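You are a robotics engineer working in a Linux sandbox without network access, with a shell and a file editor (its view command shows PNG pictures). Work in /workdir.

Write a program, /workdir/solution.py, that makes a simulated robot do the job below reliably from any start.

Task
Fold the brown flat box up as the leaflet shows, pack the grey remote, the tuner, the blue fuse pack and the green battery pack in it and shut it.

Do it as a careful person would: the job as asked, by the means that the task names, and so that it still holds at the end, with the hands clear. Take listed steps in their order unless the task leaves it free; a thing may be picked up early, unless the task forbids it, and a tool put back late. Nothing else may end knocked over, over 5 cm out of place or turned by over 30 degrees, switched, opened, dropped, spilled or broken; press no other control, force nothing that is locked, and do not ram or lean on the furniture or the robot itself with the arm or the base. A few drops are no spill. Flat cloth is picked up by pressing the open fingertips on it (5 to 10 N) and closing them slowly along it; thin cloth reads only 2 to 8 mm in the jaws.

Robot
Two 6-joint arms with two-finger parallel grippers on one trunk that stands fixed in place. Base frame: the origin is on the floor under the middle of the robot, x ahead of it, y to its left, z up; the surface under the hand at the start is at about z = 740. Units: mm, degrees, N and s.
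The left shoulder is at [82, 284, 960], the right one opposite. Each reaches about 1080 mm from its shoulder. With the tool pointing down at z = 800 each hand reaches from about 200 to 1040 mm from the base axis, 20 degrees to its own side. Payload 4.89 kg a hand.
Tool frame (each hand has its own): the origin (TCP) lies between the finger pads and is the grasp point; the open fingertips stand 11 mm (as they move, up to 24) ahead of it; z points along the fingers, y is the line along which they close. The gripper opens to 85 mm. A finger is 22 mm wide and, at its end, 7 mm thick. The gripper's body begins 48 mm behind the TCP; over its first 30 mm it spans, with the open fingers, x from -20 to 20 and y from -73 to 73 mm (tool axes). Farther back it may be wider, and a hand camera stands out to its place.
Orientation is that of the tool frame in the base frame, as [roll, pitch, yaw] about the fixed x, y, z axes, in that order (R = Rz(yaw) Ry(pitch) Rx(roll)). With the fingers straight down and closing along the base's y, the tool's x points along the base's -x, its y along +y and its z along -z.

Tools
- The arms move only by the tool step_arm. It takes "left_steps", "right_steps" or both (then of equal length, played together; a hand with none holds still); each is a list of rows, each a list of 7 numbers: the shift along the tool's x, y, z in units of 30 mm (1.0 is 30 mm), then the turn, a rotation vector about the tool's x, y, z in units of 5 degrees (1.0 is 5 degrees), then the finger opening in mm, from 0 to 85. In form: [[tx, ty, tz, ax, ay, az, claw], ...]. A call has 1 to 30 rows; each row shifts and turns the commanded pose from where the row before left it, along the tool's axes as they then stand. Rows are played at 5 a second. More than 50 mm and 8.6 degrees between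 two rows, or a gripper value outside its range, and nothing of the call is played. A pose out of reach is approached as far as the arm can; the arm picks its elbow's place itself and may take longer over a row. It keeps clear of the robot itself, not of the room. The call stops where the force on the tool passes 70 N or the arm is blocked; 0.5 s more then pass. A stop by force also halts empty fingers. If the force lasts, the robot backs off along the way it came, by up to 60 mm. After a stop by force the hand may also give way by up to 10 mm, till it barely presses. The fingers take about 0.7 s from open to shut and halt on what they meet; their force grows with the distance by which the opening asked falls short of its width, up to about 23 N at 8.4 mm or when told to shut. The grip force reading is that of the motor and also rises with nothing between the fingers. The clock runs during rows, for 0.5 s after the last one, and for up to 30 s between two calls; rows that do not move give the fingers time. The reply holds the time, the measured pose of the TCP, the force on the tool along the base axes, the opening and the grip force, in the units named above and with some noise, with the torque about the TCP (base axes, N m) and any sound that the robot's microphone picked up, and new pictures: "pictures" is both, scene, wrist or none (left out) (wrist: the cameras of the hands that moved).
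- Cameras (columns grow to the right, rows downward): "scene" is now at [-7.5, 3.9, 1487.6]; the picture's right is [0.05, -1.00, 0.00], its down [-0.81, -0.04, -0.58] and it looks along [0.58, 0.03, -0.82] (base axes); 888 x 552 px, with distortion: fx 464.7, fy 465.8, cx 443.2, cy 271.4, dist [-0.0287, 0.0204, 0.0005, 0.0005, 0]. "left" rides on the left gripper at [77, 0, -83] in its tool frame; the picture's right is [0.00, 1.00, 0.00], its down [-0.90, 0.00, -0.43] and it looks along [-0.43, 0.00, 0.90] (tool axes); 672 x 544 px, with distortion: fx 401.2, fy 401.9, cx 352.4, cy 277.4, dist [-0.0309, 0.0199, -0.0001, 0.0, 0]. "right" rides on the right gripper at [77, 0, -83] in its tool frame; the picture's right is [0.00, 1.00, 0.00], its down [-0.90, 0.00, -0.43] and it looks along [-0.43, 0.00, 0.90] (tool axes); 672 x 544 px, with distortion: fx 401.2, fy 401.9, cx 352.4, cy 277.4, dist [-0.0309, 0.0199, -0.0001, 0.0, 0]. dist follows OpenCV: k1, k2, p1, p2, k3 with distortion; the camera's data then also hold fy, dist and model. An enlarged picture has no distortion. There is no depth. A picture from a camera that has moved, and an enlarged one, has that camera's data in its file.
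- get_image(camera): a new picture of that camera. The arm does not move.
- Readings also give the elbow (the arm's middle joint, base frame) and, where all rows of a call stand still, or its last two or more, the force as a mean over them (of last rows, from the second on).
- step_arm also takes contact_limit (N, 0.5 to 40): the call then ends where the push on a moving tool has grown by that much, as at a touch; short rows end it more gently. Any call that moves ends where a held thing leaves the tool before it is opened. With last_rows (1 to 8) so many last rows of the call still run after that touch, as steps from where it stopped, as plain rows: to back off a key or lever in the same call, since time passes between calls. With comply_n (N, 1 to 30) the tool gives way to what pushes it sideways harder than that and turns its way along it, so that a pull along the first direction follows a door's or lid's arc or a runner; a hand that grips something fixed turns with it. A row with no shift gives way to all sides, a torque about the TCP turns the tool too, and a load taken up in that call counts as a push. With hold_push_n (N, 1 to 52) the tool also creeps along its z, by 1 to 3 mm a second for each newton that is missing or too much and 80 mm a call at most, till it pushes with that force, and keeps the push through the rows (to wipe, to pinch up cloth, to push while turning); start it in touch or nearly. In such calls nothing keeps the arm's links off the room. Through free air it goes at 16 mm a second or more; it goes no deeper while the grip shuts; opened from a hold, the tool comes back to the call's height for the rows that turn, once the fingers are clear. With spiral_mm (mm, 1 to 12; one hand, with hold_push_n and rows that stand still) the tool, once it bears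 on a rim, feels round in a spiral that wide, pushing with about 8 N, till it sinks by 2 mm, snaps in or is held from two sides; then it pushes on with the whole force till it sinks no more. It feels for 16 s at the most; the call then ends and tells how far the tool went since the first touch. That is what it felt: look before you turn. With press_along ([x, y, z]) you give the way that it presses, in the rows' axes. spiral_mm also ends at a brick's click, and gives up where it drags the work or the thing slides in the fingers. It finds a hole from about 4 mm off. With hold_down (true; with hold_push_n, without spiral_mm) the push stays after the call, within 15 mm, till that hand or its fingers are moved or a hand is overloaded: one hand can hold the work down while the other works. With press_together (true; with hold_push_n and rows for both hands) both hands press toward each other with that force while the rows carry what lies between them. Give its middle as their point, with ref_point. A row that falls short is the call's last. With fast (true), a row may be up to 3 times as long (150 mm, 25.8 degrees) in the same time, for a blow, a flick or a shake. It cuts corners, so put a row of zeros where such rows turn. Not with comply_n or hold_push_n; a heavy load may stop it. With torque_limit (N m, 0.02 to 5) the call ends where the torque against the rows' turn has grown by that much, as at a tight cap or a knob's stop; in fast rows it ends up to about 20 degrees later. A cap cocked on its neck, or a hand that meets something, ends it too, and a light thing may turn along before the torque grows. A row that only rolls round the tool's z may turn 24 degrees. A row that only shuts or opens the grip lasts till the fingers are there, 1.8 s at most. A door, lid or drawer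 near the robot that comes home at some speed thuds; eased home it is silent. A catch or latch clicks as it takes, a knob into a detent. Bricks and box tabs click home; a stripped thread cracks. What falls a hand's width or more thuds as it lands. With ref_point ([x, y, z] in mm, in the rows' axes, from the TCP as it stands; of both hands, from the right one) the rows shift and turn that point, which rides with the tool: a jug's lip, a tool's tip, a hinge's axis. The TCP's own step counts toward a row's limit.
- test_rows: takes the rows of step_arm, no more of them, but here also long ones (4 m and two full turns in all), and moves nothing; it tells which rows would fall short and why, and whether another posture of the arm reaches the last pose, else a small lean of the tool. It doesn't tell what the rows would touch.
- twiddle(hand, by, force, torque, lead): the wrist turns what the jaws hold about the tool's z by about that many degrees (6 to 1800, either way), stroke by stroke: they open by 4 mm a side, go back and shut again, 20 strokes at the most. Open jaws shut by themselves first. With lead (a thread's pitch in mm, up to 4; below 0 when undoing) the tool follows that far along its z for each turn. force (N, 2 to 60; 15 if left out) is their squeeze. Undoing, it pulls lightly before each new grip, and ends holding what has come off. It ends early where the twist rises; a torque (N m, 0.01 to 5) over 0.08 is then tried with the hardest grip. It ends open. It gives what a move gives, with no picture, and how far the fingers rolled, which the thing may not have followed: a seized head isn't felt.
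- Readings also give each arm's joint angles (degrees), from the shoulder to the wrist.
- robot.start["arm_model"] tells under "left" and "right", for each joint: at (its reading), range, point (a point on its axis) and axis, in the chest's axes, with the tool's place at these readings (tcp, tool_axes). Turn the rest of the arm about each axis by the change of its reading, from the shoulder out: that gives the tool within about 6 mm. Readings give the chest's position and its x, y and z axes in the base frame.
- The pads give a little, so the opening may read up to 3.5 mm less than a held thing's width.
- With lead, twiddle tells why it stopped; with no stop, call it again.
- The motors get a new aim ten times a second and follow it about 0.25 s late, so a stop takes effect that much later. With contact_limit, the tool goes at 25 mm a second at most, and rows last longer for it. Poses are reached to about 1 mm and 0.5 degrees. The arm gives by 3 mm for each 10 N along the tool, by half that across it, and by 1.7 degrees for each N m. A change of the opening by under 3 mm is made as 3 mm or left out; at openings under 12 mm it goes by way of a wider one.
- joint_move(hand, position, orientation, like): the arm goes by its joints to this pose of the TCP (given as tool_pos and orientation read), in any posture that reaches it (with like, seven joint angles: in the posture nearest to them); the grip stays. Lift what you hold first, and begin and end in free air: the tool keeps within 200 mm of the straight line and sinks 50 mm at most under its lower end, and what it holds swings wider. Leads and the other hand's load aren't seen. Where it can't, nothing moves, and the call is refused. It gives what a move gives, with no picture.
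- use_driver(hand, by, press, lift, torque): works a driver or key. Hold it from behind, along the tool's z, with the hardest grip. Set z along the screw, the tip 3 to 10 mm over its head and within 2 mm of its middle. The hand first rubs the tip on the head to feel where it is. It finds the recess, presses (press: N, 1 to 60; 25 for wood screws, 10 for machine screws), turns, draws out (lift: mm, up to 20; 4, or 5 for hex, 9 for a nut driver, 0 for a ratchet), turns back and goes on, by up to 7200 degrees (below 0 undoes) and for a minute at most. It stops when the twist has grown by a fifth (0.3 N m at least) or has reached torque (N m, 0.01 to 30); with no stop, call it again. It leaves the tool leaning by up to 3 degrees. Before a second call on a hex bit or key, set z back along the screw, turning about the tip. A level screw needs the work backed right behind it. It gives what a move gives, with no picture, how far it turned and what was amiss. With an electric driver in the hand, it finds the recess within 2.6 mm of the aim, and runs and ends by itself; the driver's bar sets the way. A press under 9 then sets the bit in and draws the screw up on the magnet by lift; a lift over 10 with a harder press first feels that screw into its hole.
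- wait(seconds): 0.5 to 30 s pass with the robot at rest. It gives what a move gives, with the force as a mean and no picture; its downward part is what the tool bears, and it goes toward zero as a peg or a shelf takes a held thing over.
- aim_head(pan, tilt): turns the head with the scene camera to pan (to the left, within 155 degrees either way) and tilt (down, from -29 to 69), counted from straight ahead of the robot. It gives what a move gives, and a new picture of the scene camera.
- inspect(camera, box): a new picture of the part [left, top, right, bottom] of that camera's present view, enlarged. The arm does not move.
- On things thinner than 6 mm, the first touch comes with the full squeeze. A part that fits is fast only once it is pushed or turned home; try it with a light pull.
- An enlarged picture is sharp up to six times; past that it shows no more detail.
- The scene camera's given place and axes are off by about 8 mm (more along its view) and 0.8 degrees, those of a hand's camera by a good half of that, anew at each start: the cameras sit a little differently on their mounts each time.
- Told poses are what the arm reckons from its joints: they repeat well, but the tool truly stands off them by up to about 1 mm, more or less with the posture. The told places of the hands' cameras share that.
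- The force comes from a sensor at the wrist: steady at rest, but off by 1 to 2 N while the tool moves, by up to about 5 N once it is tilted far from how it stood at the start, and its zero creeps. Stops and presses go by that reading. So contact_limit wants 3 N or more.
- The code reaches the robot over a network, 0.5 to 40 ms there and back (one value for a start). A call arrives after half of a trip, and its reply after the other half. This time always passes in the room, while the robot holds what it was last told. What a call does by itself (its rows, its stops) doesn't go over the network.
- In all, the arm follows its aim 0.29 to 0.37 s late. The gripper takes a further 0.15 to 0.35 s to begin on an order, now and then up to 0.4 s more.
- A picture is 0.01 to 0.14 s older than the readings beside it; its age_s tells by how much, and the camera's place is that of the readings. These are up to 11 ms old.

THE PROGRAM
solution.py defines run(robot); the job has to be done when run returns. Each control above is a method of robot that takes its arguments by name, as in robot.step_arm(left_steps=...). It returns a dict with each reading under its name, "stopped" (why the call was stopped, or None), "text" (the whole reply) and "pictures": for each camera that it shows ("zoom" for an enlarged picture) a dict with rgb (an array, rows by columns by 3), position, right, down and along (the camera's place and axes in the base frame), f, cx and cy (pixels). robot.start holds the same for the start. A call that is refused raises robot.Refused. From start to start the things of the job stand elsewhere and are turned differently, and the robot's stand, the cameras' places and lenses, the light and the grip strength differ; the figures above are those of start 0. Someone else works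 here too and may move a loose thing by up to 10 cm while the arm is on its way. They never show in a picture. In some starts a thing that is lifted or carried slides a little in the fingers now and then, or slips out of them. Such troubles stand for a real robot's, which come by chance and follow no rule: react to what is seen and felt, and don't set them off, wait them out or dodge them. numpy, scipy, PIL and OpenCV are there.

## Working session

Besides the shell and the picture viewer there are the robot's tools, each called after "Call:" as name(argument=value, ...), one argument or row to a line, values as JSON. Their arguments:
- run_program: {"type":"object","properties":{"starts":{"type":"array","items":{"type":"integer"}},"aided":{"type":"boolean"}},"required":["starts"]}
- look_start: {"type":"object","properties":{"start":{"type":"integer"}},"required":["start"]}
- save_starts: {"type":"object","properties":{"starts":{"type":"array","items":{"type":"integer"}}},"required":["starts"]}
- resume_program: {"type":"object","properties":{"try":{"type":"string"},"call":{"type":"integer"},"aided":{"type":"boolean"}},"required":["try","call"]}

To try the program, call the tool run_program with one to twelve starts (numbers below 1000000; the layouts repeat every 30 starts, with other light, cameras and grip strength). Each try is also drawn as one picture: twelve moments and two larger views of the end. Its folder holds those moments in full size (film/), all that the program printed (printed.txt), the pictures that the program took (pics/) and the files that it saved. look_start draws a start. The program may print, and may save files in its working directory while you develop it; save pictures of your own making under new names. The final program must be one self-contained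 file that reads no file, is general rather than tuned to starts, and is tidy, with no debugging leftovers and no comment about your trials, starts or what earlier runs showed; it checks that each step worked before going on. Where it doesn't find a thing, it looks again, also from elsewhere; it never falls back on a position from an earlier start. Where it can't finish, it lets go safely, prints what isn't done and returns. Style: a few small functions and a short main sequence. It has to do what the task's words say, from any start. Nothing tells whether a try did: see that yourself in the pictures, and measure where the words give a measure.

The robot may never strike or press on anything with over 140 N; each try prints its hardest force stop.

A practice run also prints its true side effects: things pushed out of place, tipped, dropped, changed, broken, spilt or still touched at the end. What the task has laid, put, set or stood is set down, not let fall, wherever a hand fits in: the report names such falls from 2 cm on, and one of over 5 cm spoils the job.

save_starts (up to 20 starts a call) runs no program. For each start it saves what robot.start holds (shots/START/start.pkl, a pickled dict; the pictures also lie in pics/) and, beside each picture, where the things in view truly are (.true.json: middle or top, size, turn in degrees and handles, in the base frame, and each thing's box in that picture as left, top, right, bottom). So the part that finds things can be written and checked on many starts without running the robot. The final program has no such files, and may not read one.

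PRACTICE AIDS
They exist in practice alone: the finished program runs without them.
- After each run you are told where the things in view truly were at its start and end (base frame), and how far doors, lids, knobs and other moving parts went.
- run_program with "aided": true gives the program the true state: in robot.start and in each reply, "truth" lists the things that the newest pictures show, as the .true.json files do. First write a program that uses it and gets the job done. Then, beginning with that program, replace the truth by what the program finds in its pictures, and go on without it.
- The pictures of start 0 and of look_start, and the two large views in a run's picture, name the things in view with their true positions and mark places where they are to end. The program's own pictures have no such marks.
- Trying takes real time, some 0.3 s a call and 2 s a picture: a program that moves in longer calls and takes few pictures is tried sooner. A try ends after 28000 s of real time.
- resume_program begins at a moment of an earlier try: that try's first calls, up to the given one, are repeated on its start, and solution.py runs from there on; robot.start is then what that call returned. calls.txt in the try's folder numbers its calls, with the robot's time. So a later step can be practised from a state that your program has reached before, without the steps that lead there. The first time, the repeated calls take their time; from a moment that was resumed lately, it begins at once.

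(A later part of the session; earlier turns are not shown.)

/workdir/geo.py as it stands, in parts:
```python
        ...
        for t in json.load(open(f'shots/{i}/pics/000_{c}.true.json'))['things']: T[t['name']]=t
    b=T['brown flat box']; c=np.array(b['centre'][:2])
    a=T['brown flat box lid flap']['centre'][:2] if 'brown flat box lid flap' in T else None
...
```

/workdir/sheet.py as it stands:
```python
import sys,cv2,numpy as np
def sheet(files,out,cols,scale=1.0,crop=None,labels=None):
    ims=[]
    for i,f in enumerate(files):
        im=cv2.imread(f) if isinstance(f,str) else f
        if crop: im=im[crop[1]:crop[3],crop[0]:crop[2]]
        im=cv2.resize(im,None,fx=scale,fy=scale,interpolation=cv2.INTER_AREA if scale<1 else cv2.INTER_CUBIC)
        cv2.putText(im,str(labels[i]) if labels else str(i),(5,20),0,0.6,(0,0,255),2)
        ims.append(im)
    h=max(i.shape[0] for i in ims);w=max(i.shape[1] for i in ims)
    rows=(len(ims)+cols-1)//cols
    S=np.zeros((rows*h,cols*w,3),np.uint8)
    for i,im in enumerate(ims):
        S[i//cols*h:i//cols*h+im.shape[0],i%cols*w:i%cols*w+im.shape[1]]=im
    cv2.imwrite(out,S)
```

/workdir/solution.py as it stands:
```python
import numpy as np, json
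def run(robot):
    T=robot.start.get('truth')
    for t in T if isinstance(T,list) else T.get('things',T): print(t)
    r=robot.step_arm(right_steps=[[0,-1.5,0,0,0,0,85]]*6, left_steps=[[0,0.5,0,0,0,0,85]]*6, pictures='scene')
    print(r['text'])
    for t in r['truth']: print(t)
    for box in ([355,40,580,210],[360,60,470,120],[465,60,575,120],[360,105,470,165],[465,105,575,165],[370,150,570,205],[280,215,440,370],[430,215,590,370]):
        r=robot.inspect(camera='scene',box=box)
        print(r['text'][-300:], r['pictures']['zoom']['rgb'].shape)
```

View /workdir/runs/003_start0/film.png

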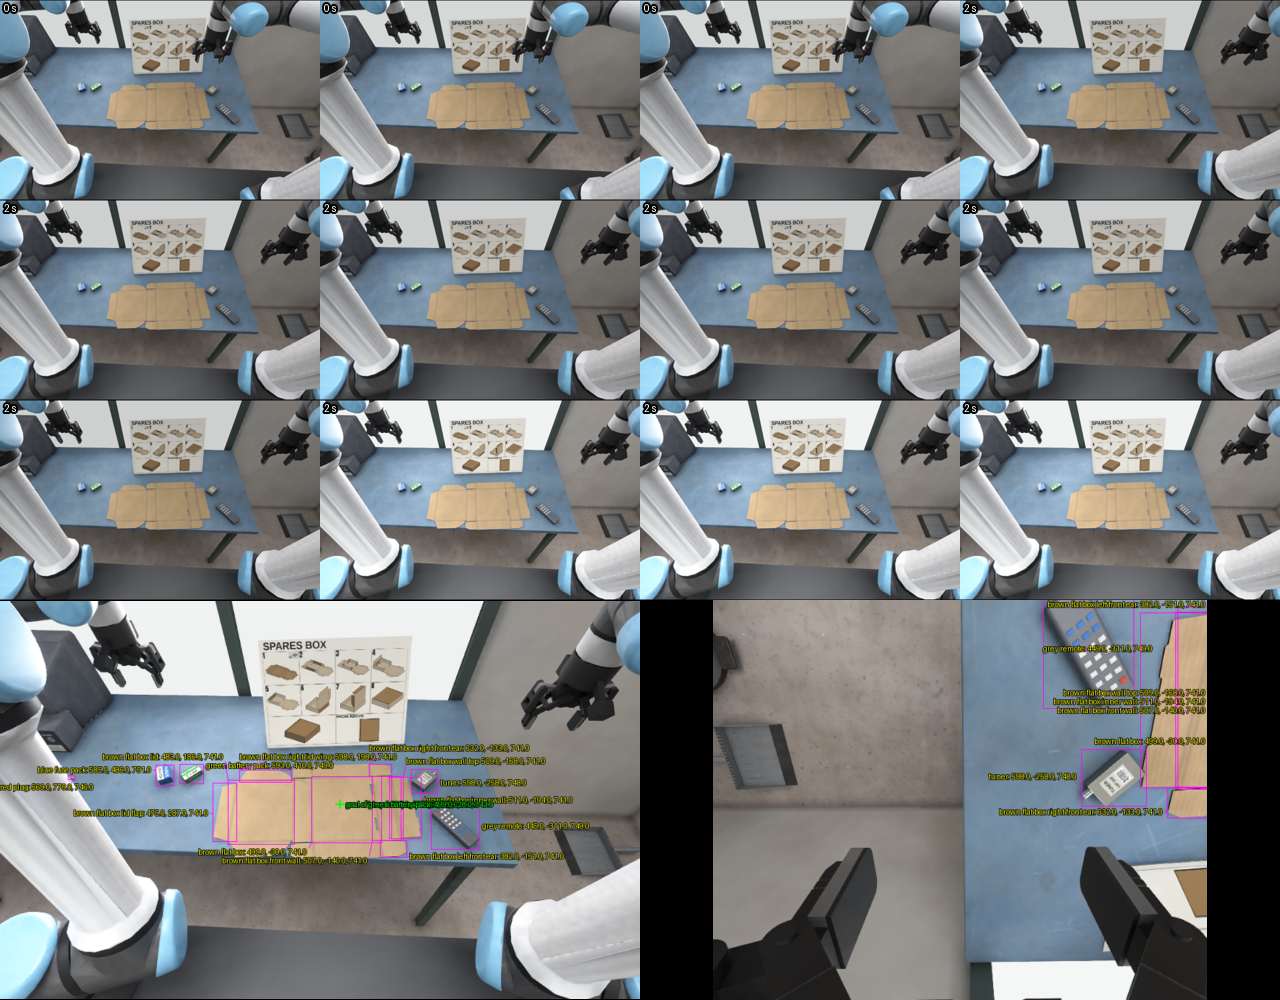

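```bash
mkdir -p /workdir/dev; cd /workdir; cat > dev/lib.py <<'E'
import numpy as np, cv2, json, time
from scipy.spatial.transform import Rotation as Rot
np.set_printoptions(precision=1,suppress=True,linewidth=160)
A=lambda *a: np.array(a if len(a)>1 else a[0],float)
unit=lambda v: A(v)/np.linalg.norm(v)
def rot(axis,deg): return Rot.from_rotvec(unit(axis)*np.radians(deg)).as_matrix()
def ori(z,x):
    z=unit(z); x=A(x); x=unit(x-z*(x@z)); return np.column_stack([x,np.cross(z,x),z])
DOWN=ori([0,0,-1],[-1,0,0])
HANDS=('left','right')
class Rig:
    def __init__(s,robot):
        s.robot=robot; s.cmd={}; s.truth={}; s.take(robot.start)
        for h in HANDS: s.cmd[h]=(*s.pose(h),min(85,s.r[h+'_finger_gap']))
    def take(s,r):
        s.r=r
        for t in r.get('truth') or []: s.truth[t['name'].replace('brown flat box ','')]=dict(t,time=r.get('time'))
        return r
    def pose(s,h): return A(s.r[h+'_tool_pos']),Rot.from_euler('xyz',s.r[h+'_orientation'],degrees=True).as_matrix()
    def force(s,h): return A(s.r[h+'_force'])
    def sync(s,h): s.cmd[h]=(*s.pose(h),s.cmd[h][2])
    def go(s,left=None,right=None,step=30,turn=8,settle=0,**kw):
        """each of left/right: list of waypoints (p,R,claw), None entries keep"""
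        way={h:(w if isinstance(w,list) else [w]) for h,w in (('left',left),('right',right)) if w is not None}
        rows={h:[] for h in way}; poses={h:[] for h in way}; cur={h:s.cmd[h] for h in way}
        for i in range(max(len(w) for w in way.values())):
            tgt={}; n=1
            for h,w in way.items():
                t=w[min(i,len(w)-1)]; t=tuple(t)+(None,)*(3-len(t))
                t=tuple(c if v is None else v for v,c in zip(t,cur[h])); tgt[h]=t
                n=max(n,int(np.ceil(np.linalg.norm(t[0]-cur[h][0])/step-1e-6)),int(np.ceil(np.degrees(Rot.from_matrix(cur[h][1].T@t[1]).magnitude())/turn-1e-6)))
            for h in way:
                p0,R0,c0=cur[h]; p1,R1,c1=tgt[h]; rv=Rot.from_matrix(R0.T@R1).as_rotvec()/n
                for k in range(n):
                    R=R0@Rot.from_rotvec(rv*k).as_matrix()
                    rows[h].append([*map(float,R.T@(p1-p0)/n/30),*map(float,np.degrees(rv)/5),float(c1)])
                    poses[h].append((p0+(p1-p0)*(k+1)/n,R@Rot.from_rotvec(rv).as_matrix(),c1))
                cur[h]=tgt[h]
        for h in way:
            for k in range(settle): rows[h].append([0]*6+[float(cur[h][2])]); poses[h].append(cur[h])
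        N=len(next(iter(rows.values()))); pics=kw.pop('pictures',None)
        for a in range(0,N,30):
            k=dict(kw)
            if pics and a+30>=N: k['pictures']=pics
            r=s.take(s.robot.step_arm(**{h+'_steps':rows[h][a:a+30] for h in way},**k))
            for h in way: s.cmd[h]=poses[h][min(a+30,N)-1]
            if r['stopped'] or 'hold_push_n' in kw or 'comply_n' in kw:
                for h in way: s.sync(h)
            if r['stopped']:
                if 'contact_limit' not in kw: print('STOP',r['stopped'])
                break
        return r
    def mv(s,h,*w,**kw): return s.go(**{h:list(w)},**kw)
    def show(s,tag='',hands=HANDS):
        print(f"[{tag}] t={s.r['time']}",*[f"{h[0].upper()} p={s.pose(h)[0]} e={s.pose(h)[0]-s.cmd[h][0]} F={s.force(h)} gap={s.r[h+'_finger_gap']}" for h in hands],s.r['stopped'] or '',*[l for l in s.r['text'].split('\n') if 'sound' in l or 'hear' in l])
    def zoom(s,pt,half=150,cam='scene'):
        c=s.take2(s.robot.get_image(camera=cam))['pictures'][cam]
        d=A(pt)-c['position']; z=d@c['along']; u=c['cx']+c['f']*(d@c['right'])/z; v=c['cy']+c['f']*(d@c['down'])/z
        w=c['f']*half/z; H,W=c['rgb'].shape[:2]
        box=[int(max(0,u-w)),int(max(0,v-w*H/W)),int(min(W,u+w)),int(min(H,v+w*H/W))]
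        return s.take2(s.robot.inspect(camera=cam,box=box))
    def take2(s,r):
        for t in r.get('truth') or []: s.truth[t['name'].replace('brown flat box ','')]=dict(t,time=s.r.get('time'))
        return r
    def angles(s,tag=''):
        print(f'<{tag}>',{k:t['now'] for k,t in s.truth.items() if 'now' in t and t['time']==s.r['time'] and abs(t['now'])>0.5},[(t['centre'],t['yaw'],t['tilt']) for k,t in s.truth.items() if k=='brown flat box'])
class Frame:
    def __init__(s,c,yaw,z=740): s.o=A(c[0],c[1],z); s.yaw=yaw; s.R=rot([0,0,1],yaw)
    def p(s,*q): return s.o+s.R@A(*q)
    def d(s,*q): return s.R@A(*q)
    def ori(s,z,x): return s.R@ori(z,x)
    def inv(s,p): return s.R.T@(A(p)-s.o)
def true_frame(g):
    b=g.truth['brown flat box']; return Frame(b['centre'],b['yaw'])
E
cat > dev/e1.py <<'E'
def run(robot):
    g=Rig(robot); B=true_frame(g)
    R=B.R@rot([0,1,0],25.4)@DOWN
    print(R@A(-.43,0,.9))
    def cam_at(p): return p-R@A(77,0,-83)
    g.go(left=(A(500,500,1000),),right=(cam_at(B.p(0,-60,260)),R),pictures='wrist'); g.show('a')
    g.go(right=(A(500,-400,1000),DOWN),left=(cam_at(B.p(0,200,260)),R),pictures='wrist'); g.show('b')
    g.go(left=(A(500,500,1000),DOWN),right=(A(600,-380,800),DOWN,0),settle=4); g.show('c')
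    g.mv('right',(A(600,-380,775),)); g.show()
    g.mv('right',(A(600,-380,750),),step=2,contact_limit=3); g.show('touch'); print(g.r['text'])
    for i in range(4):
        g.mv('right',(g.cmd['right'][0]-A(0,0,1),),settle=3); g.show('press',['right'])
    g.mv('right',(A(550,-100,900),DOWN,0)); g.show()
    for claw in (0,85):
        g.go(left=(A(550,130,950),ori([0,-1,-.1],[0,0,1])@rot([0,1,0],20),85),right=(A(550,-100,900),DOWN,claw),settle=4,pictures='both'); g.show('look')
    for claw in (85,0):
        g.go(right=(A(550,-100,900),rot([0,0,1],90)@DOWN,claw),settle=4); g.show('look'); robot.get_image(camera='left')
E
cat > b.sh <<'E'
#!/bin/bash
cd /workdir; cat $(for f in "$@"; do echo dev/$f.py; done) > solution.py; python3 -m py_compile solution.py
E
chmod +x b.sh; ./b.sh lib e1
```

```text
(no output)
```

Call:
run_program(
  starts=[0],
  aided=true,
)

```text
start 0: the program ran to its end; ended at 35 s after 16 calls; force stops 0; side effects: none; picture: runs/004_start0/film.png
truly, at the start (base frame, mm): brown flat box middle [499.0, -30.0, 741.0], turned 4.0 degrees; grey remote middle [445.0, -311.0, 749.0], turned -52.0 degrees; brown flat box inside top [499.0, -28.0, 743.0], turned 4.0 degrees; tuner middle [598.0, -258.0, 748.0], turned -133.0 degrees; blue fuse pack middle [585.0, 486.0, 751.0], turned -156.0 degrees; green battery pack middle [593.0, 410.0, 749.0], turned -44.0 degrees; brown flat box wall top middle [509.0, -168.0, 741.0], turned to -0.0 degrees (shut 90.0, open 0.0); brown flat box inner wall middle [511.0, -194.0, 741.0], turned to -0.0 degrees (shut 90.0, open 0.0); brown flat box front wall middle [507.0, -140.0, 741.0], turned to -0.0 degrees (shut 90.0, open 0.0); brown flat box right front ear middle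 [632.0, -133.0, 741.0], turned to -0.0 degrees (shut 90.0, open 0.0); brown flat box left front ear middle [382.0, -151.0, 741.0], turned to -0.0 degrees (shut 90.0, open 0.0); brown flat box right side middle [624.0, -20.0, 741.0], turned to 0.0 degrees (shut 90.0, open 0.0); brown flat box right lid wing middle [598.0, 198.0, 741.0], turned to 0.0 degrees (shut 90.0, open 0.0); brown flat box lid flap middle [475.0, 287.0, 741.0], turned to 0.0 degrees (shut 90.0, open 0.0); brown flat box left side middle [373.0, -39.0, 741.0], turned to 0.0 degrees (shut 90.0, open 0.0); brown flat box back wall middle [491.0, 81.0, 741.0], turned to -0.0 degrees (shut 90.0, open 0.0)
truly, at the end (base frame, mm): brown flat box middle [499.0, -30.0, 741.0], turned 4.0 degrees; grey remote middle [445.0, -311.0, 749.0], turned -52.0 degrees; brown flat box inside top [499.0, -28.0, 743.0], turned 4.0 degrees; tuner middle [598.0, -258.0, 748.0], turned -133.0 degrees; blue fuse pack middle [585.0, 486.0, 751.0], turned -156.0 degrees; green battery pack middle [593.0, 410.0, 749.0], turned -44.0 degrees; brown flat box front wall middle [507.0, -140.0, 741.0], turned to -0.0 degrees (shut 90.0, open 0.0); brown flat box wall top middle [509.0, -168.0, 741.0], turned to -0.0 degrees (shut 90.0, open 0.0); brown flat box right front ear middle [632.0, -133.0, 741.0], turned to -0.0 degrees (shut 90.0, open 0.0); brown flat box inner wall middle [511.0, -194.0, 741.0], turned to -0.0 degrees (shut 90.0, open 0.0); brown flat box right side middle [624.0, -20.0, 741.0], turned to 0.0 degrees (shut 90.0, open 0.0); brown flat box right back ear middle [616.0, 89.0, 741.0], turned to 0.0 degrees (shut 90.0, open 0.0); brown flat box back wall middle [491.0, 81.0, 741.0], turned to -0.0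 degrees (shut 90.0, open 0.0); brown flat box right lid wing middle [598.0, 198.0, 741.0], turned to 0.0 degrees (shut 90.0, open 0.0); brown flat box lid middle [483.0, 186.0, 741.0], turned to 0.0 degrees (shut 90.0, open 0.0); brown flat box left front ear middle [382.0, -151.0, 741.0], turned to -0.0 degrees (shut 90.0, open 0.0)
truly, parts that move: brown flat box wall top turns from 90 (shut) to 0 (open) degrees: -0 at the start, -0 to -0 on the way, -0 at the end; brown flat box inner wall turns from 90 (shut) to 0 (open) degrees: -0 at the start, -0 to -0 on the way, -0 at the end; brown flat box front wall turns from 90 (shut) to 0 (open) degrees: -0 at the start, -0 to -0 on the way, -0 at the end; brown flat box right front ear turns from 90 (shut) to 0 (open) degrees: -0 at the start, -0 to -0 on the way, -0 at the end; brown flat box left front ear turns from 90 (shut) to 0 (open) degrees: -0 at the start, -0 to -0 on the way, -0 at the end; brown flat box right side turns from 90 (shut) to 0 (open) degrees: 0 at the start, 0 to 0 on the way, 0 at the end; brown flat box right lid wing turns from 90 (shut) to 0 (open) degrees: 0 at the start, 0 to 0 on the way, 0 at the end; brown flat box lid flap turns from 90 (shut) to 0 (open) degrees: 0 at the start, 0 to 0 on the way, 0 at the end
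] t=10.1 L p=[ 500.3  500.  1000.1] e=[0.3 0.  0.1] F=[ 0.3 -0.1  0.2] gap=85.1 R p=[ 600.1 -379.8  774.7] e=[ 0.1  0.2 -0.3] F=[0.3 0.6 0.1] gap=0.0 
[touch] t=12.3 L p=[ 500.3  500.  1000.1] e=[0.3 0.  0.1] F=[0.2 0.2 0.1] gap=85.1 R p=[ 599.9 -379.8  763.6] e=[0. 0. 0.] F=[0.2 0.7 0.6] gap=0.0 stopped in row 8 (right hand): the force on the tool changed by as much as was asked; the commanded pose now lies on the row's line, as far along as the tool got
time: 12.3
left_tool_pos: [500.3, 500.0, 1000.1]
left_orientation: [179.9, -0.1, 179.9]
left_force: [0.2, 0.2, 0.1]
left_wrist_torque: [-0.04, 0.03, 0.01]
left_finger_gap: 85.1
left_grip_force: 0.1
left_joint angles: [-27.7, -5.2, 0.0, 116.3, 111.0, 90.1, -27.7]
left_elbow: [28.9, 396.1, 1383.0]
right_tool_pos: [599.9, -379.8, 763.6]
right_orientation: [-180.0, 0.0, -179.9]
right_force: [0.2, 0.7, 0.6]
right_wrist_torque: [-0.08, 0.04, 0.03]
right_finger_gap: 0.0
right_grip_force: 16.2
right_joint angles: [-10.1, 29.1, 0.0, 117.1, 146.1, 90.0, -10.2]
right_elbow: [264.8, -448.8, 1331.0]
right joints allow a turn about the tool's z of: [180.0, -160.0]
chest position: [-0.1, 0.1, 959.9]
chest axes: [[1.0, 0.0, 0.0], [0.0, 1.0, 0.0], [0.0, 0.0, 1.0]]
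head pan, tilt: [2.9, 54.6]
stopped in row 8 (right hand): the force on the tool changed by as much as was asked; the commanded pose now lies on the row's line, as far along as the tool got
[press] t=13.7 R p=[ 599.9 -379.8  763.6] e=[0. 0. 1.] F=[-0.1  0.6  2.8] gap=0.0 
[press] t=15.2 R p=[ 599.9 -379.8  763.6] e=[0. 0. 2.] F=[-1.1  0.6  5.7] gap=0.0 
[press] t=16.6 R p=[ 599.9 -379.8  763.6] e=[0. 0. 3.] F=[-1.6  0.2  8. ] gap=0.0 
[press] t=18.1 R p=[ 599.9 -379.8  763.6] e=[0. 0. 4.] F=[-2.3  0.4 10.7] gap=0.0 
[] t=21.0 L p=[ 500.2  500.1 1000.1] e=[0.2 0.1 0.1] F=[ 0.1  0.2 -0.2] gap=85.1 R p=[ 550.4 -100.1  900.3] e=[ 0.4 -0.1  0.3] F=[ 0.2 -0.2  0.5] gap=0.0 
[look] t=25.9 L p=[550.  130.3 950.4] e=[0.  0.3 0.4] F=[ 0.4 -1.6 -0.8] gap=85.1 R p=[550.4 -99.9 900.4] e=[0.4 0.1 0.4] F=[0.5 0.  0. ] gap=0.0 
[look] t=28.6 L p=[549.9 130.3 950.4] e=[-0.1  0.3  0.4] F=[ 0.4 -1.4 -1.1] gap=85.1 R p=[550.3 -99.9 900.3] e=[0.3 0.1 0.3] F=[0.4 0.1 0.2] gap=85.1 
[look] t=32.5 L p=[549.9 130.3 950.4] e=[-0.1  0.3  0.4] F=[ 0.6 -1.5 -1.1] gap=85.1 R p=[550.2 -99.8 900.2] e=[0.2 0.2 0.2] F=[ 0.3 -0.5  0.3] gap=85.1 
[look] t=35.1 L p=[549.9 130.3 950.4] e=[-0.1  0.3  0.4] F=[ 0.6 -1.5 -1.2] gap=85.1 R p=[550.3 -99.8 900.3] e=[0.3 0.2 0.3] F=[ 0.4 -0.5  0.3] gap=0.0
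```

```bash
cd /workdir; head -12 runs/004_start0/printed.txt | cut -c1-250; ls runs/004_start0/pics/*.png | xargs -n1 basename | tr '\n' ' '; python3 -c "
from sheet import *
import glob
f=sorted(glob.glob('runs/004_start0/pics/*left.png'))
sheet(f[-4:],'pics/a.png',2,1.0)
"
```

```text
[ 0.  0. -1.]
[a] t=2.1 L p=[ 499.5  500.2 1000.3] e=[-0.5  0.2  0.3] F=[0.1 0.  0.1] gap=85.1 R p=[536.9 -87.3 891.5] e=[-0.2  0.2 -0.5] F=[ 0.2 -0.2  0.4] gap=85.1 
[b] t=5.4 L p=[518.7 172.1 891.9] e=[-0.2  0.2 -0.1] F=[-0.1  0.4 -0.1] gap=85.1 R p=[ 500.3 -399.9 1000.3] e=[0.3 0.1 0.3] F=[0.5 0.8 0.4] gap=85.1 
[c] t=9.2 L p=[ 500.2  500.1 1000.1] e=[0.2 0.1 0.1] F=[0.1 0.1 0.1] gap=85.1 R p=[ 599.7 -379.8  799.8] e=[-0.3  0.2 -0.2] F=[0.6 0.  0.9] gap=0.0 
[] t=10.1 L p=[ 500.3  500.  1000.1] e=[0.3 0.  0.1] F=[ 0.3 -0.1  0.2] gap=85.1 R p=[ 600.1 -379.8  774.7] e=[ 0.1  0.2 -0.3] F=[0.3 0.6 0.1] gap=0.0 
[touch] t=12.3 L p=[ 500.3  500.  1000.1] e=[0.3 0.  0.1] F=[0.2 0.2 0.1] gap=85.1 R p=[ 599.9 -379.8  763.6] e=[0. 0. 0.] F=[0.2 0.7 0.6] gap=0.0 stopped in row 8 (right hand): the force on the tool changed by as much as was asked; the commanded pos
time: 12.3
left_tool_pos: [500.3, 500.0, 1000.1]
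left_orientation: [179.9, -0.1, 179.9]
left_force: [0.2, 0.2, 0.1]
left_wrist_torque: [-0.04, 0.03, 0.01]
left_finger_gap: 85.1
000_left.png 000_right.png 000_scene.png 001_left.png 001_right.png 002_left.png 002_right.png 014_left.png 014_right.png 014_scene.png 015_left.png 015_right.png 015_scene.png 017_left.png 020_left.png 
```

View /workdir/pics/a.png

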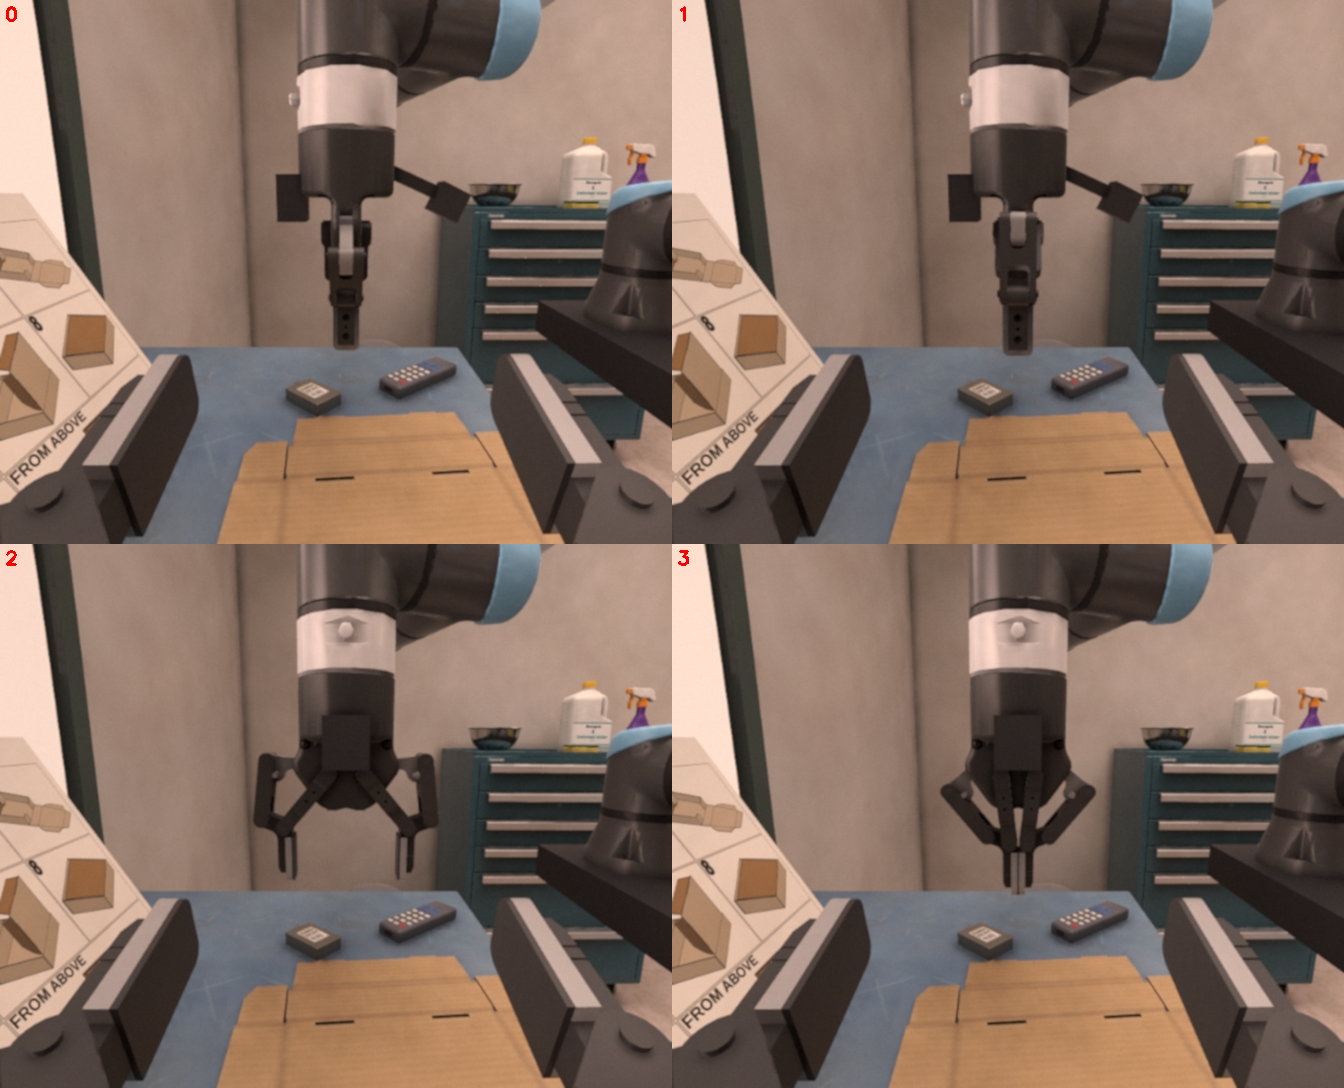

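```bash
cd /workdir; cat > util.py <<'E'
import json,cv2,numpy as np
def load(path):
    c=json.load(open(path.replace('.png','.json'))); c={k:(np.array(v) if isinstance(v,list) else v) for k,v in c.items()}
    c['rgb']=cv2.imread(path)[:,:,::-1].copy(); return c
def project(c,P):
    d=np.asarray(P,float)-c['position']; z=d@c['along']; x=d@c['right']/z; y=d@c['down']/z
    if c.get('dist') is not None:
        k1,k2,p1,p2,k3=c['dist']; r=x*x+y*y; s=1+k1*r+k2*r*r+k3*r**3
        x,y=x*s+2*p1*x*y+p2*(r+2*x*x),y*s+p1*(r+2*y*y)+2*p2*x*y
    return np.stack([c['cx']+c['f']*x,c['cy']+c.get('fy',c['f'])*y],-1)
def rect(c,o,yaw,xr,yr,s,z=743):
    a=np.radians(yaw); u,v=np.meshgrid(np.arange(xr[0],xr[1],1/s),np.arange(yr[0],yr[1],1/s))
    P=np.stack([o[0]+u*np.cos(a)-v*np.sin(a),o[1]+u*np.sin(a)+v*np.cos(a),0*u+z],-1)
    m=project(c,P).astype(np.float32); return cv2.remap(c['rgb'],m[...,0],m[...,1],cv2.INTER_CUBIC)
E
python3 -c "
from util import *
out=[]
for f,yr in (('001_right',(-200,100)),('002_left',(60,360))):
    c=load('runs/004_start0/pics/'+f+'.png')
    im=rect(c,(499,-30),4,(-20,170),yr,4)[:,:,::-1].copy()
    for x in range(-20,170,10):
        cv2.line(im,((x+20)*4,0),((x+20)*4,1200),(255,255,255) if x%50 else (0,0,255),1) if x%50==0 else cv2.line(im,((x+20)*4,0),((x+20)*4,10),(0,0,255),1)
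    for y in range(yr[0],yr[1],10):
        Y=(y-yr[0])*4
        cv2.line(im,(0,Y),(760 if y%50==0 else 10,Y),(0,0,255),1)
        if y%50==0: cv2.putText(im,str(y),(12,Y+14),0,.5,(0,0,255))
    out.append(im)
cv2.imwrite('pics/a.png',np.hstack(out))
"
```

```text
(no output)
```

View /workdir/pics/a.png

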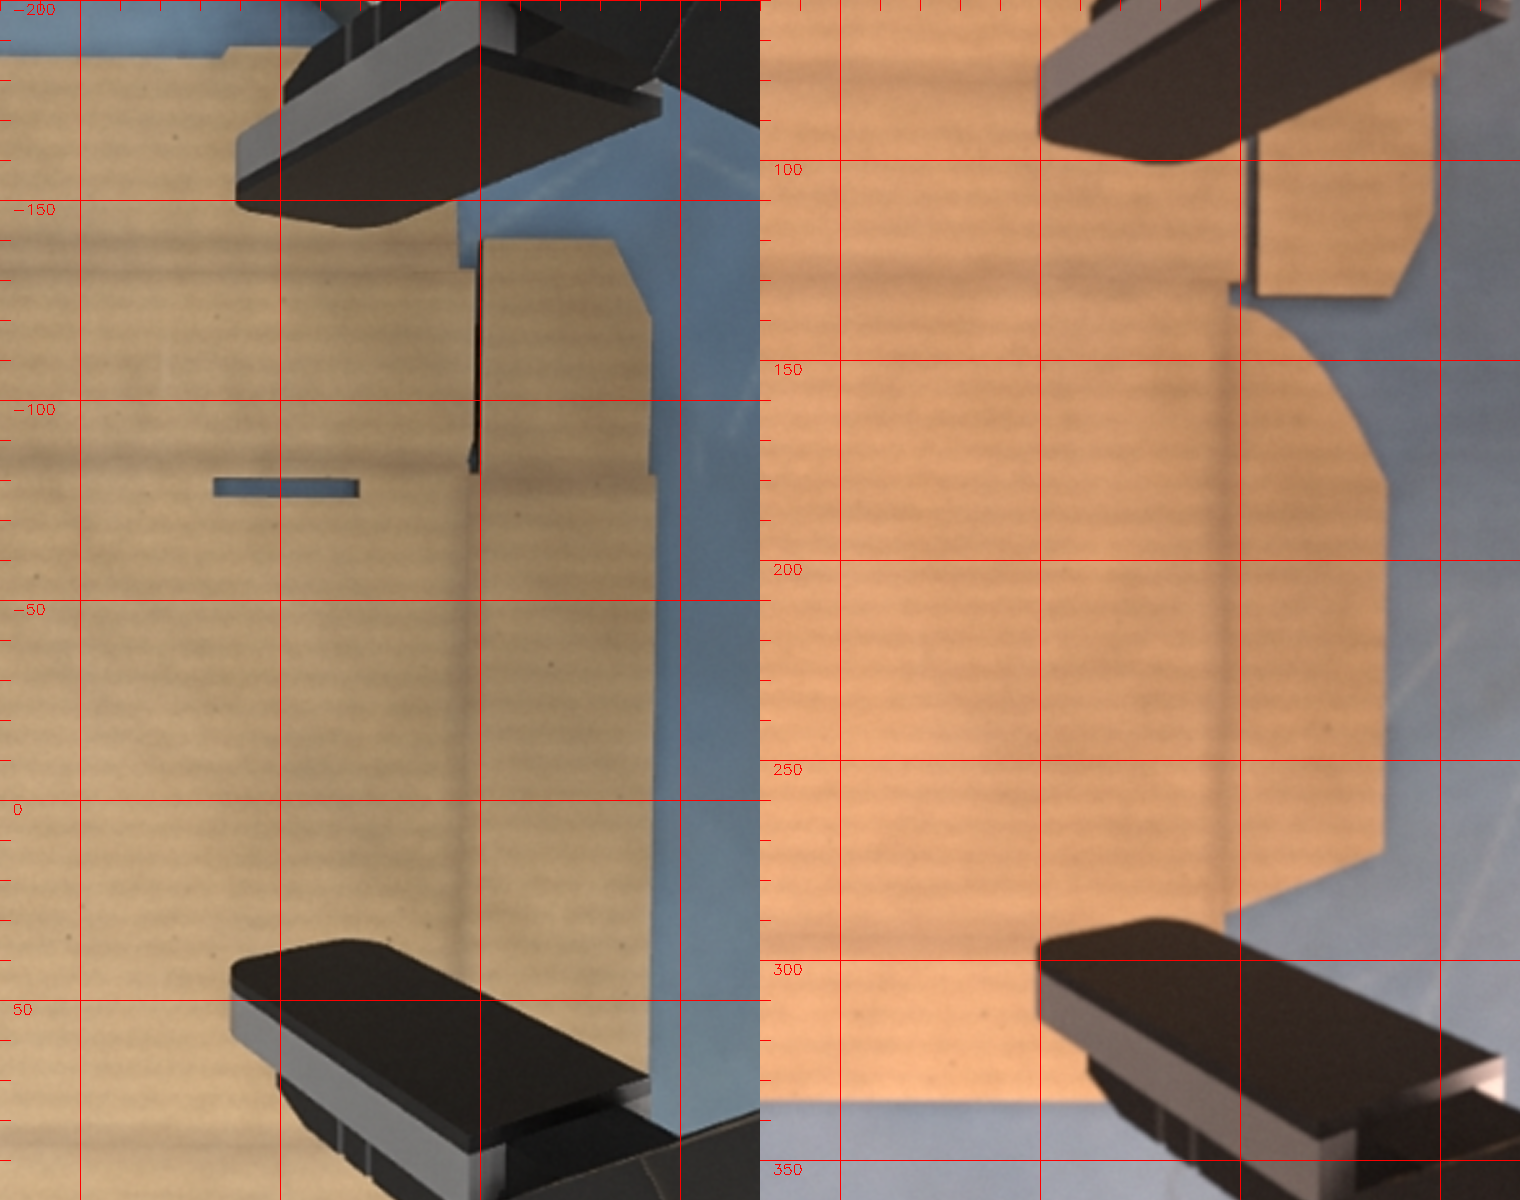

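```bash
cd /workdir; python3 -c "
from util import *
out=[]
for f,yr in (('001_right',(-200,100)),('002_left',(60,360))):
    c=load('runs/004_start0/pics/'+f+'.png')
    im=rect(c,(499,-30),4,(-160,30),yr,4)[:,:,::-1].copy()
    for x in range(-160,30,10):
        cv2.line(im,((x+160)*4,0),((x+160)*4,1200 if x%50==0 else 10),(0,0,255),1)
    for y in range(yr[0],yr[1],10):
        Y=(y-yr[0])*4
        cv2.line(im,(0,Y),(760 if y%50==0 else 10,Y),(0,0,255),1)
        if y%50==0: cv2.putText(im,str(y),(12,Y+14),0,.5,(0,0,255))
    out.append(im)
cv2.imwrite('pics/a.png',np.hstack(out))
"
```

```text
(no output)
```

View /workdir/pics/a.png

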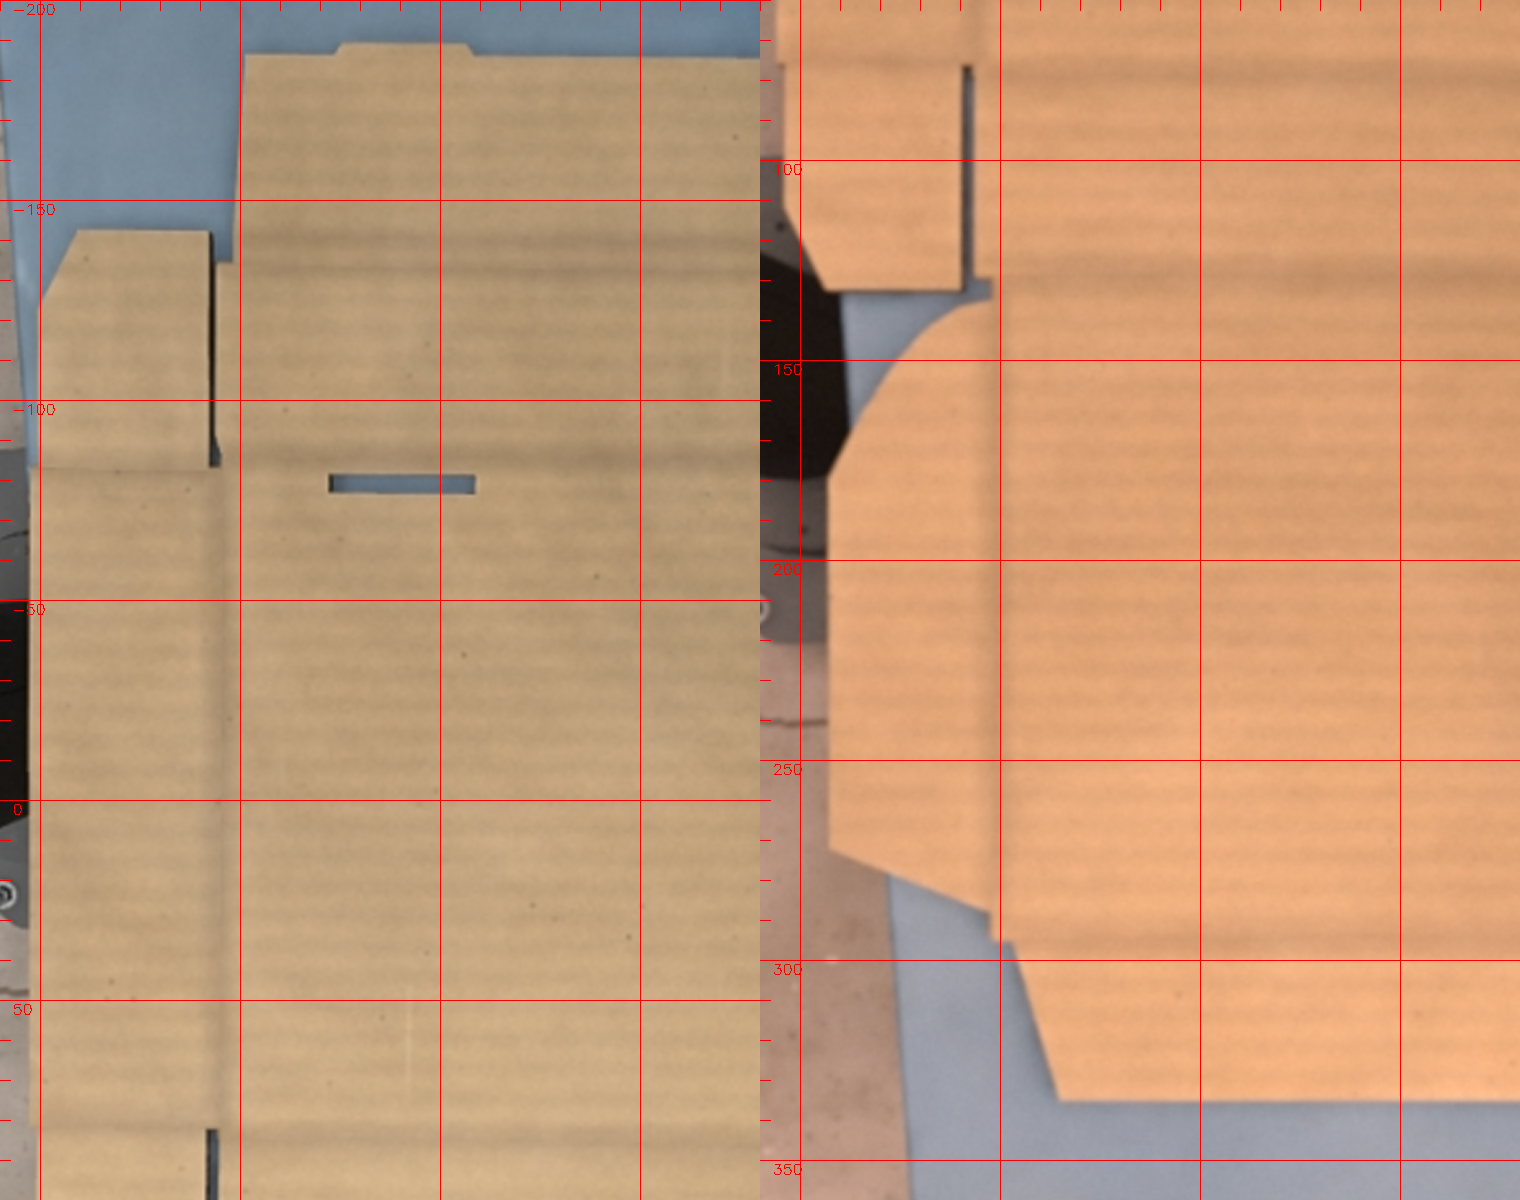

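```bash
cd /workdir; cat > dev/e2.py <<'E'
TIP=23.6
def tcp(tip,R,off=(0,0,TIP)): return tip-R@A(off)
def run(robot):
    g=Rig(robot); B=true_frame(g)
    RL=B.ori([0.25,-0.35,-1],[0,1,0]); RR=B.ori([0,0,-1],[1,0,0])
    RR=B.ori([0,0,-1],[-1,0,0])
    hold=B.p(-30,50,3)
    g.go(left=(tcp(hold+A(0,0,40),RL),RL,0),right=(tcp(B.p(166,-30,40),RR),RR,0),settle=3); g.show('above')
    g.mv('left',(tcp(hold+A(0,0,10),RL),)); g.mv('left',(tcp(hold-A(0,0,5),RL),),step=3,contact_limit=3)
    g.mv('left',(g.cmd['left'][0]-A(0,0,8),),settle=3); g.show('hold')
    g.mv('right',(tcp(B.p(166,-30,8),RR),)); g.mv('right',(tcp(B.p(166,-30,-5),RR),),step=3,contact_limit=3); g.show('table')
    g.mv('right',(g.cmd['right'][0]+A(0,0,.6),),settle=2)
    g.mv('right',(g.cmd['right'][0]+B.d(-15,0,0),),step=1,contact_limit=3); g.show('edge'); p0=g.pose('right')[0]; print(B.inv(p0))
    L=48
    def at(th,comp,low):
        t=np.radians(th); return p0+B.d(-L*(1-np.cos(t))-comp,0,L*np.sin(t)-low)
    def look(tag):
        g.take2(robot.get_image(camera='scene')); g.show(tag,['right']); g.angles()
    g.mv('right',(at(0,1.2,0),),settle=3); look('comp')
    for th in (3,6,10,15,20,30):
        g.mv('right',(at(th,1.2,0),),step=2,settle=3); look(th)
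    g.zoom(B.p(100,0,20))
    last=30
    for top in (45,70,90,110,130,150):
        g.mv('right',*[(at(t,1.2,min(12,(t-30)*.3) if t<=110 else 12-(t-110)*.2),) for t in range(last+5,top+1,5)],settle=3); look(top)
        p=g.cmd['right'][0]
        g.mv('right',(at(max(top-60,30),-4,10),),settle=3); look('released')
        g.take(robot.wait(seconds=5)); look('waited')
        last=max(top-60,30)
    g.zoom(B.p(100,0,20))
E
./b.sh lib e2
```

```text
(no output)
```

Call:
run_program(
  starts=[0],
  aided=true,
)

```text
start 0: the program ran to its end; ended at 92 s after 62 calls; force stops 0; side effects: flat box is still touched; picture: runs/005_start0/film.png
truly, at the start (base frame, mm): brown flat box middle [499.0, -30.0, 741.0], turned 4.0 degrees; grey remote middle [445.0, -311.0, 749.0], turned -52.0 degrees; brown flat box inside top [499.0, -28.0, 743.0], turned 4.0 degrees; tuner middle [598.0, -258.0, 748.0], turned -133.0 degrees; blue fuse pack middle [585.0, 486.0, 751.0], turned -156.0 degrees; green battery pack middle [593.0, 410.0, 749.0], turned -44.0 degrees; brown flat box wall top middle [509.0, -168.0, 741.0], turned to -0.0 degrees (shut 90.0, open 0.0); brown flat box inner wall middle [511.0, -194.0, 741.0], turned to -0.0 degrees (shut 90.0, open 0.0); brown flat box front wall middle [507.0, -140.0, 741.0], turned to -0.0 degrees (shut 90.0, open 0.0); brown flat box right front ear middle [632.0, -133.0, 741.0], turned to -0.0 degrees (shut 90.0, open 0.0); brown flat box left front ear middle [382.0, -151.0, 741.0], turned to -0.0 degrees (shut 90.0, open 0.0); brown flat box right side middle [624.0, -20.0, 741.0], turned to 0.0 degrees (shut 90.0, open 0.0); brown flat box right lid wing middle [598.0, 198.0, 741.0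], turned to 0.0 degrees (shut 90.0, open 0.0); brown flat box lid flap middle [475.0, 287.0, 741.0], turned to 0.0 degrees (shut 90.0, open 0.0); brown flat box left side middle [373.0, -39.0, 741.0], turned to 0.0 degrees (shut 90.0, open 0.0); brown flat box back wall middle [491.0, 81.0, 741.0], turned to -0.0 degrees (shut 90.0, open 0.0)
truly, at the end (base frame, mm): brown flat box middle [497.0, -30.0, 741.0], turned 4.0 degrees; grey remote middle [445.0, -311.0, 749.0], turned -52.0 degrees; brown flat box inside top [497.0, -28.0, 743.0], turned 4.0 degrees; tuner middle [598.0, -258.0, 748.0], turned -133.0 degrees; blue fuse pack middle [585.0, 486.0, 751.0], turned -156.0 degrees; green battery pack middle [593.0, 410.0, 749.0], turned -44.0 degrees; brown flat box right side middle [623.0, -21.0, 742.0], turned to 0.3 degrees (shut 90.0, open 0.0); brown flat box back wall middle [490.0, 81.0, 741.0], turned to -0.0 degrees (shut 90.0, open 0.0); brown flat box right front ear middle [630.0, -134.0, 742.0], turned to -0.0 degrees (shut 90.0, open 0.0); brown flat box left back ear middle [365.0, 72.0, 742.0], turned to 0.0 degrees (shut 90.0, open 0.0); brown flat box left side middle [372.0, -38.0, 741.0], turned to 0.0 degrees (shut 90.0, open 0.0); brown flat box right back ear middle [615.0, 88.0, 742.0], turned to -0.0 degrees (shut 90.0, open 0.0); brown flat box front wall middle [505.0, -140.0, 741.0], turned to -0.0 degrees (shut 90.0, open 0.0); brown flat box lid middle [483.0, 186.0, 741.0], turned to 0.0 degrees (shut 90.0, open 0.0); brown flat box wall top middle [506.0, -168.0, 741.0], turned to -0.0 degrees (shut 90.0, open 0.0); brown flat box left lid wing middle [367.0, 181.0, 742.0], turned to 0.0 degrees (shut 90.0, open 0.0)
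truly, parts that move: brown flat box wall top turns from 90 (shut) to 0 (open) degrees: -0 at the start, -0 to -0 on the way, -0 at the end; brown flat box inner wall turns from 90 (shut) to 0 (open) degrees: -0 at the start, -0 to -0 on the way, 0 at the end; brown flat box front wall turns from 90 (shut) to 0 (open) degrees: -0 at the start, -0 to -0 on the way, -0 at the end; brown flat box right front ear turns from 90 (shut) to 0 (open) degrees: -0 at the start, -0 to -0 on the way, -0 at the end; brown flat box left front ear turns from 90 (shut) to 0 (open) degrees: -0 at the start, -0 to -0 on the way, -0 at the end; brown flat box right side turns from 90 (shut) to 0 (open) degrees: 0 at the start, 0 to 0.3 on the way, 0.3 at the end; brown flat box right lid wing turns from 90 (shut) to 0 (open) degrees: 0 at the start, 0 to 0 on the way, 0 at the end; brown flat box lid flap turns from 90 (shut) to 0 (open) degrees: 0 at the start, 0 to 0 on the way, 0 at the end
497.0, -30.0, 741.0], 4.0, 0)]
[20] t=25.0 R p=[655.6 -49.3 780.6] e=[-0.1 -0.  -0.4] F=[ 0.2  0.1 -0.3] gap=0.0 
<> {} [([497.0, -30.0, 741.0], 4.0, 0)]
[30] t=27.3 R p=[652.6 -49.1 788.2] e=[ 0.4  0.4 -0.4] F=[0.5 0.  0.4] gap=0.0 
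<> {} [([497.0, -30.0, 741.0], 4.0, 0)]
[45] t=29.2 R p=[645.  -49.5 793.3] e=[ 0.4  0.6 -0.7] F=[0.6 0.7 0.3] gap=0.0 
<> {} [([497.0, -30.0, 741.0], 4.0, 0)]
[released] t=30.7 R p=[657.9 -49.  778. ] e=[ 0.5  0.2 -0.6] F=[0.2 0.3 0.2] gap=0.0 
<> {} [([497.0, -30.0, 741.0], 4.0, 0)]
[waited] t=36.2 R p=[657.8 -49.  778.1] e=[ 0.4  0.2 -0.5] F=[0.2 0.1 0.2] gap=0.0 
<> {} [([497.0, -30.0, 741.0], 4.0, 0)]
[70] t=39.1 R p=[627.7 -50.3 796.9] e=[ 0.6  1.  -0.8] F=[ 0.1  0.1 -0.1] gap=0.0 
<> {} [([497.0, -30.0, 741.0], 4.0, 0)]
[released] t=40.8 R p=[657.9 -48.9 778.4] e=[ 0.5  0.3 -0.2] F=[-0.3  0.2  0.3] gap=0.0 
<> {} [([497.0, -30.0, 741.0], 4.0, 0)]
[waited] t=46.3 R p=[657.8 -48.9 778.4] e=[ 0.4  0.3 -0.2] F=[0.1 0.4 0.1] gap=0.0 
<> {} [([497.0, -30.0, 741.0], 4.0, 0)]
[90] t=50.0 R p=[611.3 -52.1 800.6] e=[0.6 0.3 0. ] F=[ 0.3 -0.6  0.5] gap=0.0 
<> {} [([497.0, -30.0, 741.0], 4.0, 0)]
[released] t=51.7 R p=[658.2 -48.7 778.1] e=[ 0.8  0.5 -0.5] F=[0.3 0.7 0.6] gap=0.0 
<> {} [([497.0, -30.0, 741.0], 4.0, 0)]
[waited] t=57.2 R p=[658.2 -48.7 778.1] e=[ 0.8  0.5 -0.5] F=[0.  0.5 0. ] gap=0.0 
<> {} [([497.0, -30.0, 741.0], 4.0, 0)]
[110] t=61.7 R p=[595.  -52.4 797.5] e=[ 0.7  1.2 -0.2] F=[0.4 0.2 0.4] gap=0.0 
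<> {} [([497.0, -30.0, 741.0], 4.0, 0)]
[released] t=63.4 R p=[647.1 -48.9 790.9] e=[ 0.4  1.  -0.5] F=[0.3 0.6 0.7] gap=0.0 
<> {} [([497.0, -30.0, 741.0], 4.0, 0)]
[waited] t=68.9 R p=[647.1 -48.9 790.9] e=[ 0.4  1.  -0.5] F=[0.4 0.5 0.4] gap=0.0 
<> {} [([497.0, -30.0, 741.0], 4.0, 0)]
[130] t=73.4 R p=[580.8 -54.  793.2] e=[ 0.9  0.6 -0.2] F=[1.  1.4 0.6] gap=0.0 
<> {} [([497.0, -30.0, 741.0], 4.0, 0)]
[released] t=75.1 R p=[632.4 -50.1 799.6] e=[ 0.1  0.8 -0.1] F=[0.2 0.7 0.2] gap=0.0 
<> {} [([497.0, -30.0, 741.0], 4.0, 0)]
[waited] t=80.6 R p=[632.4 -50.1 799.6] e=[ 0.1  0.8 -0.1] F=[0.7 0.6 0.2] gap=0.0 
<> {} [([497.0, -30.0, 741.0], 4.0, 0)]
[150] t=85.1 R p=[569.7 -53.9 784.3] e=[ 0.4  1.4 -0.3] F=[0.4 0.4 0.4] gap=0.0 
<> {} [([497.0, -30.0, 741.0], 4.0, 0)]
[released] t=86.8 R p=[616.2 -51.4 802.8] e=[0.3 0.7 0.2] F=[-0.4  0.7  0. ] gap=0.0 
<> {} [([497.0, -30.0, 741.0], 4.0, 0)]
[waited] t=92.3 R p=[616.1 -51.4 802.9] e=[0.2 0.7 0.3] F=[0.2 0.4 0. ] gap=0.0 
<> {} [([497.0, -30.0, 741.0], 4.0, 0)]
```

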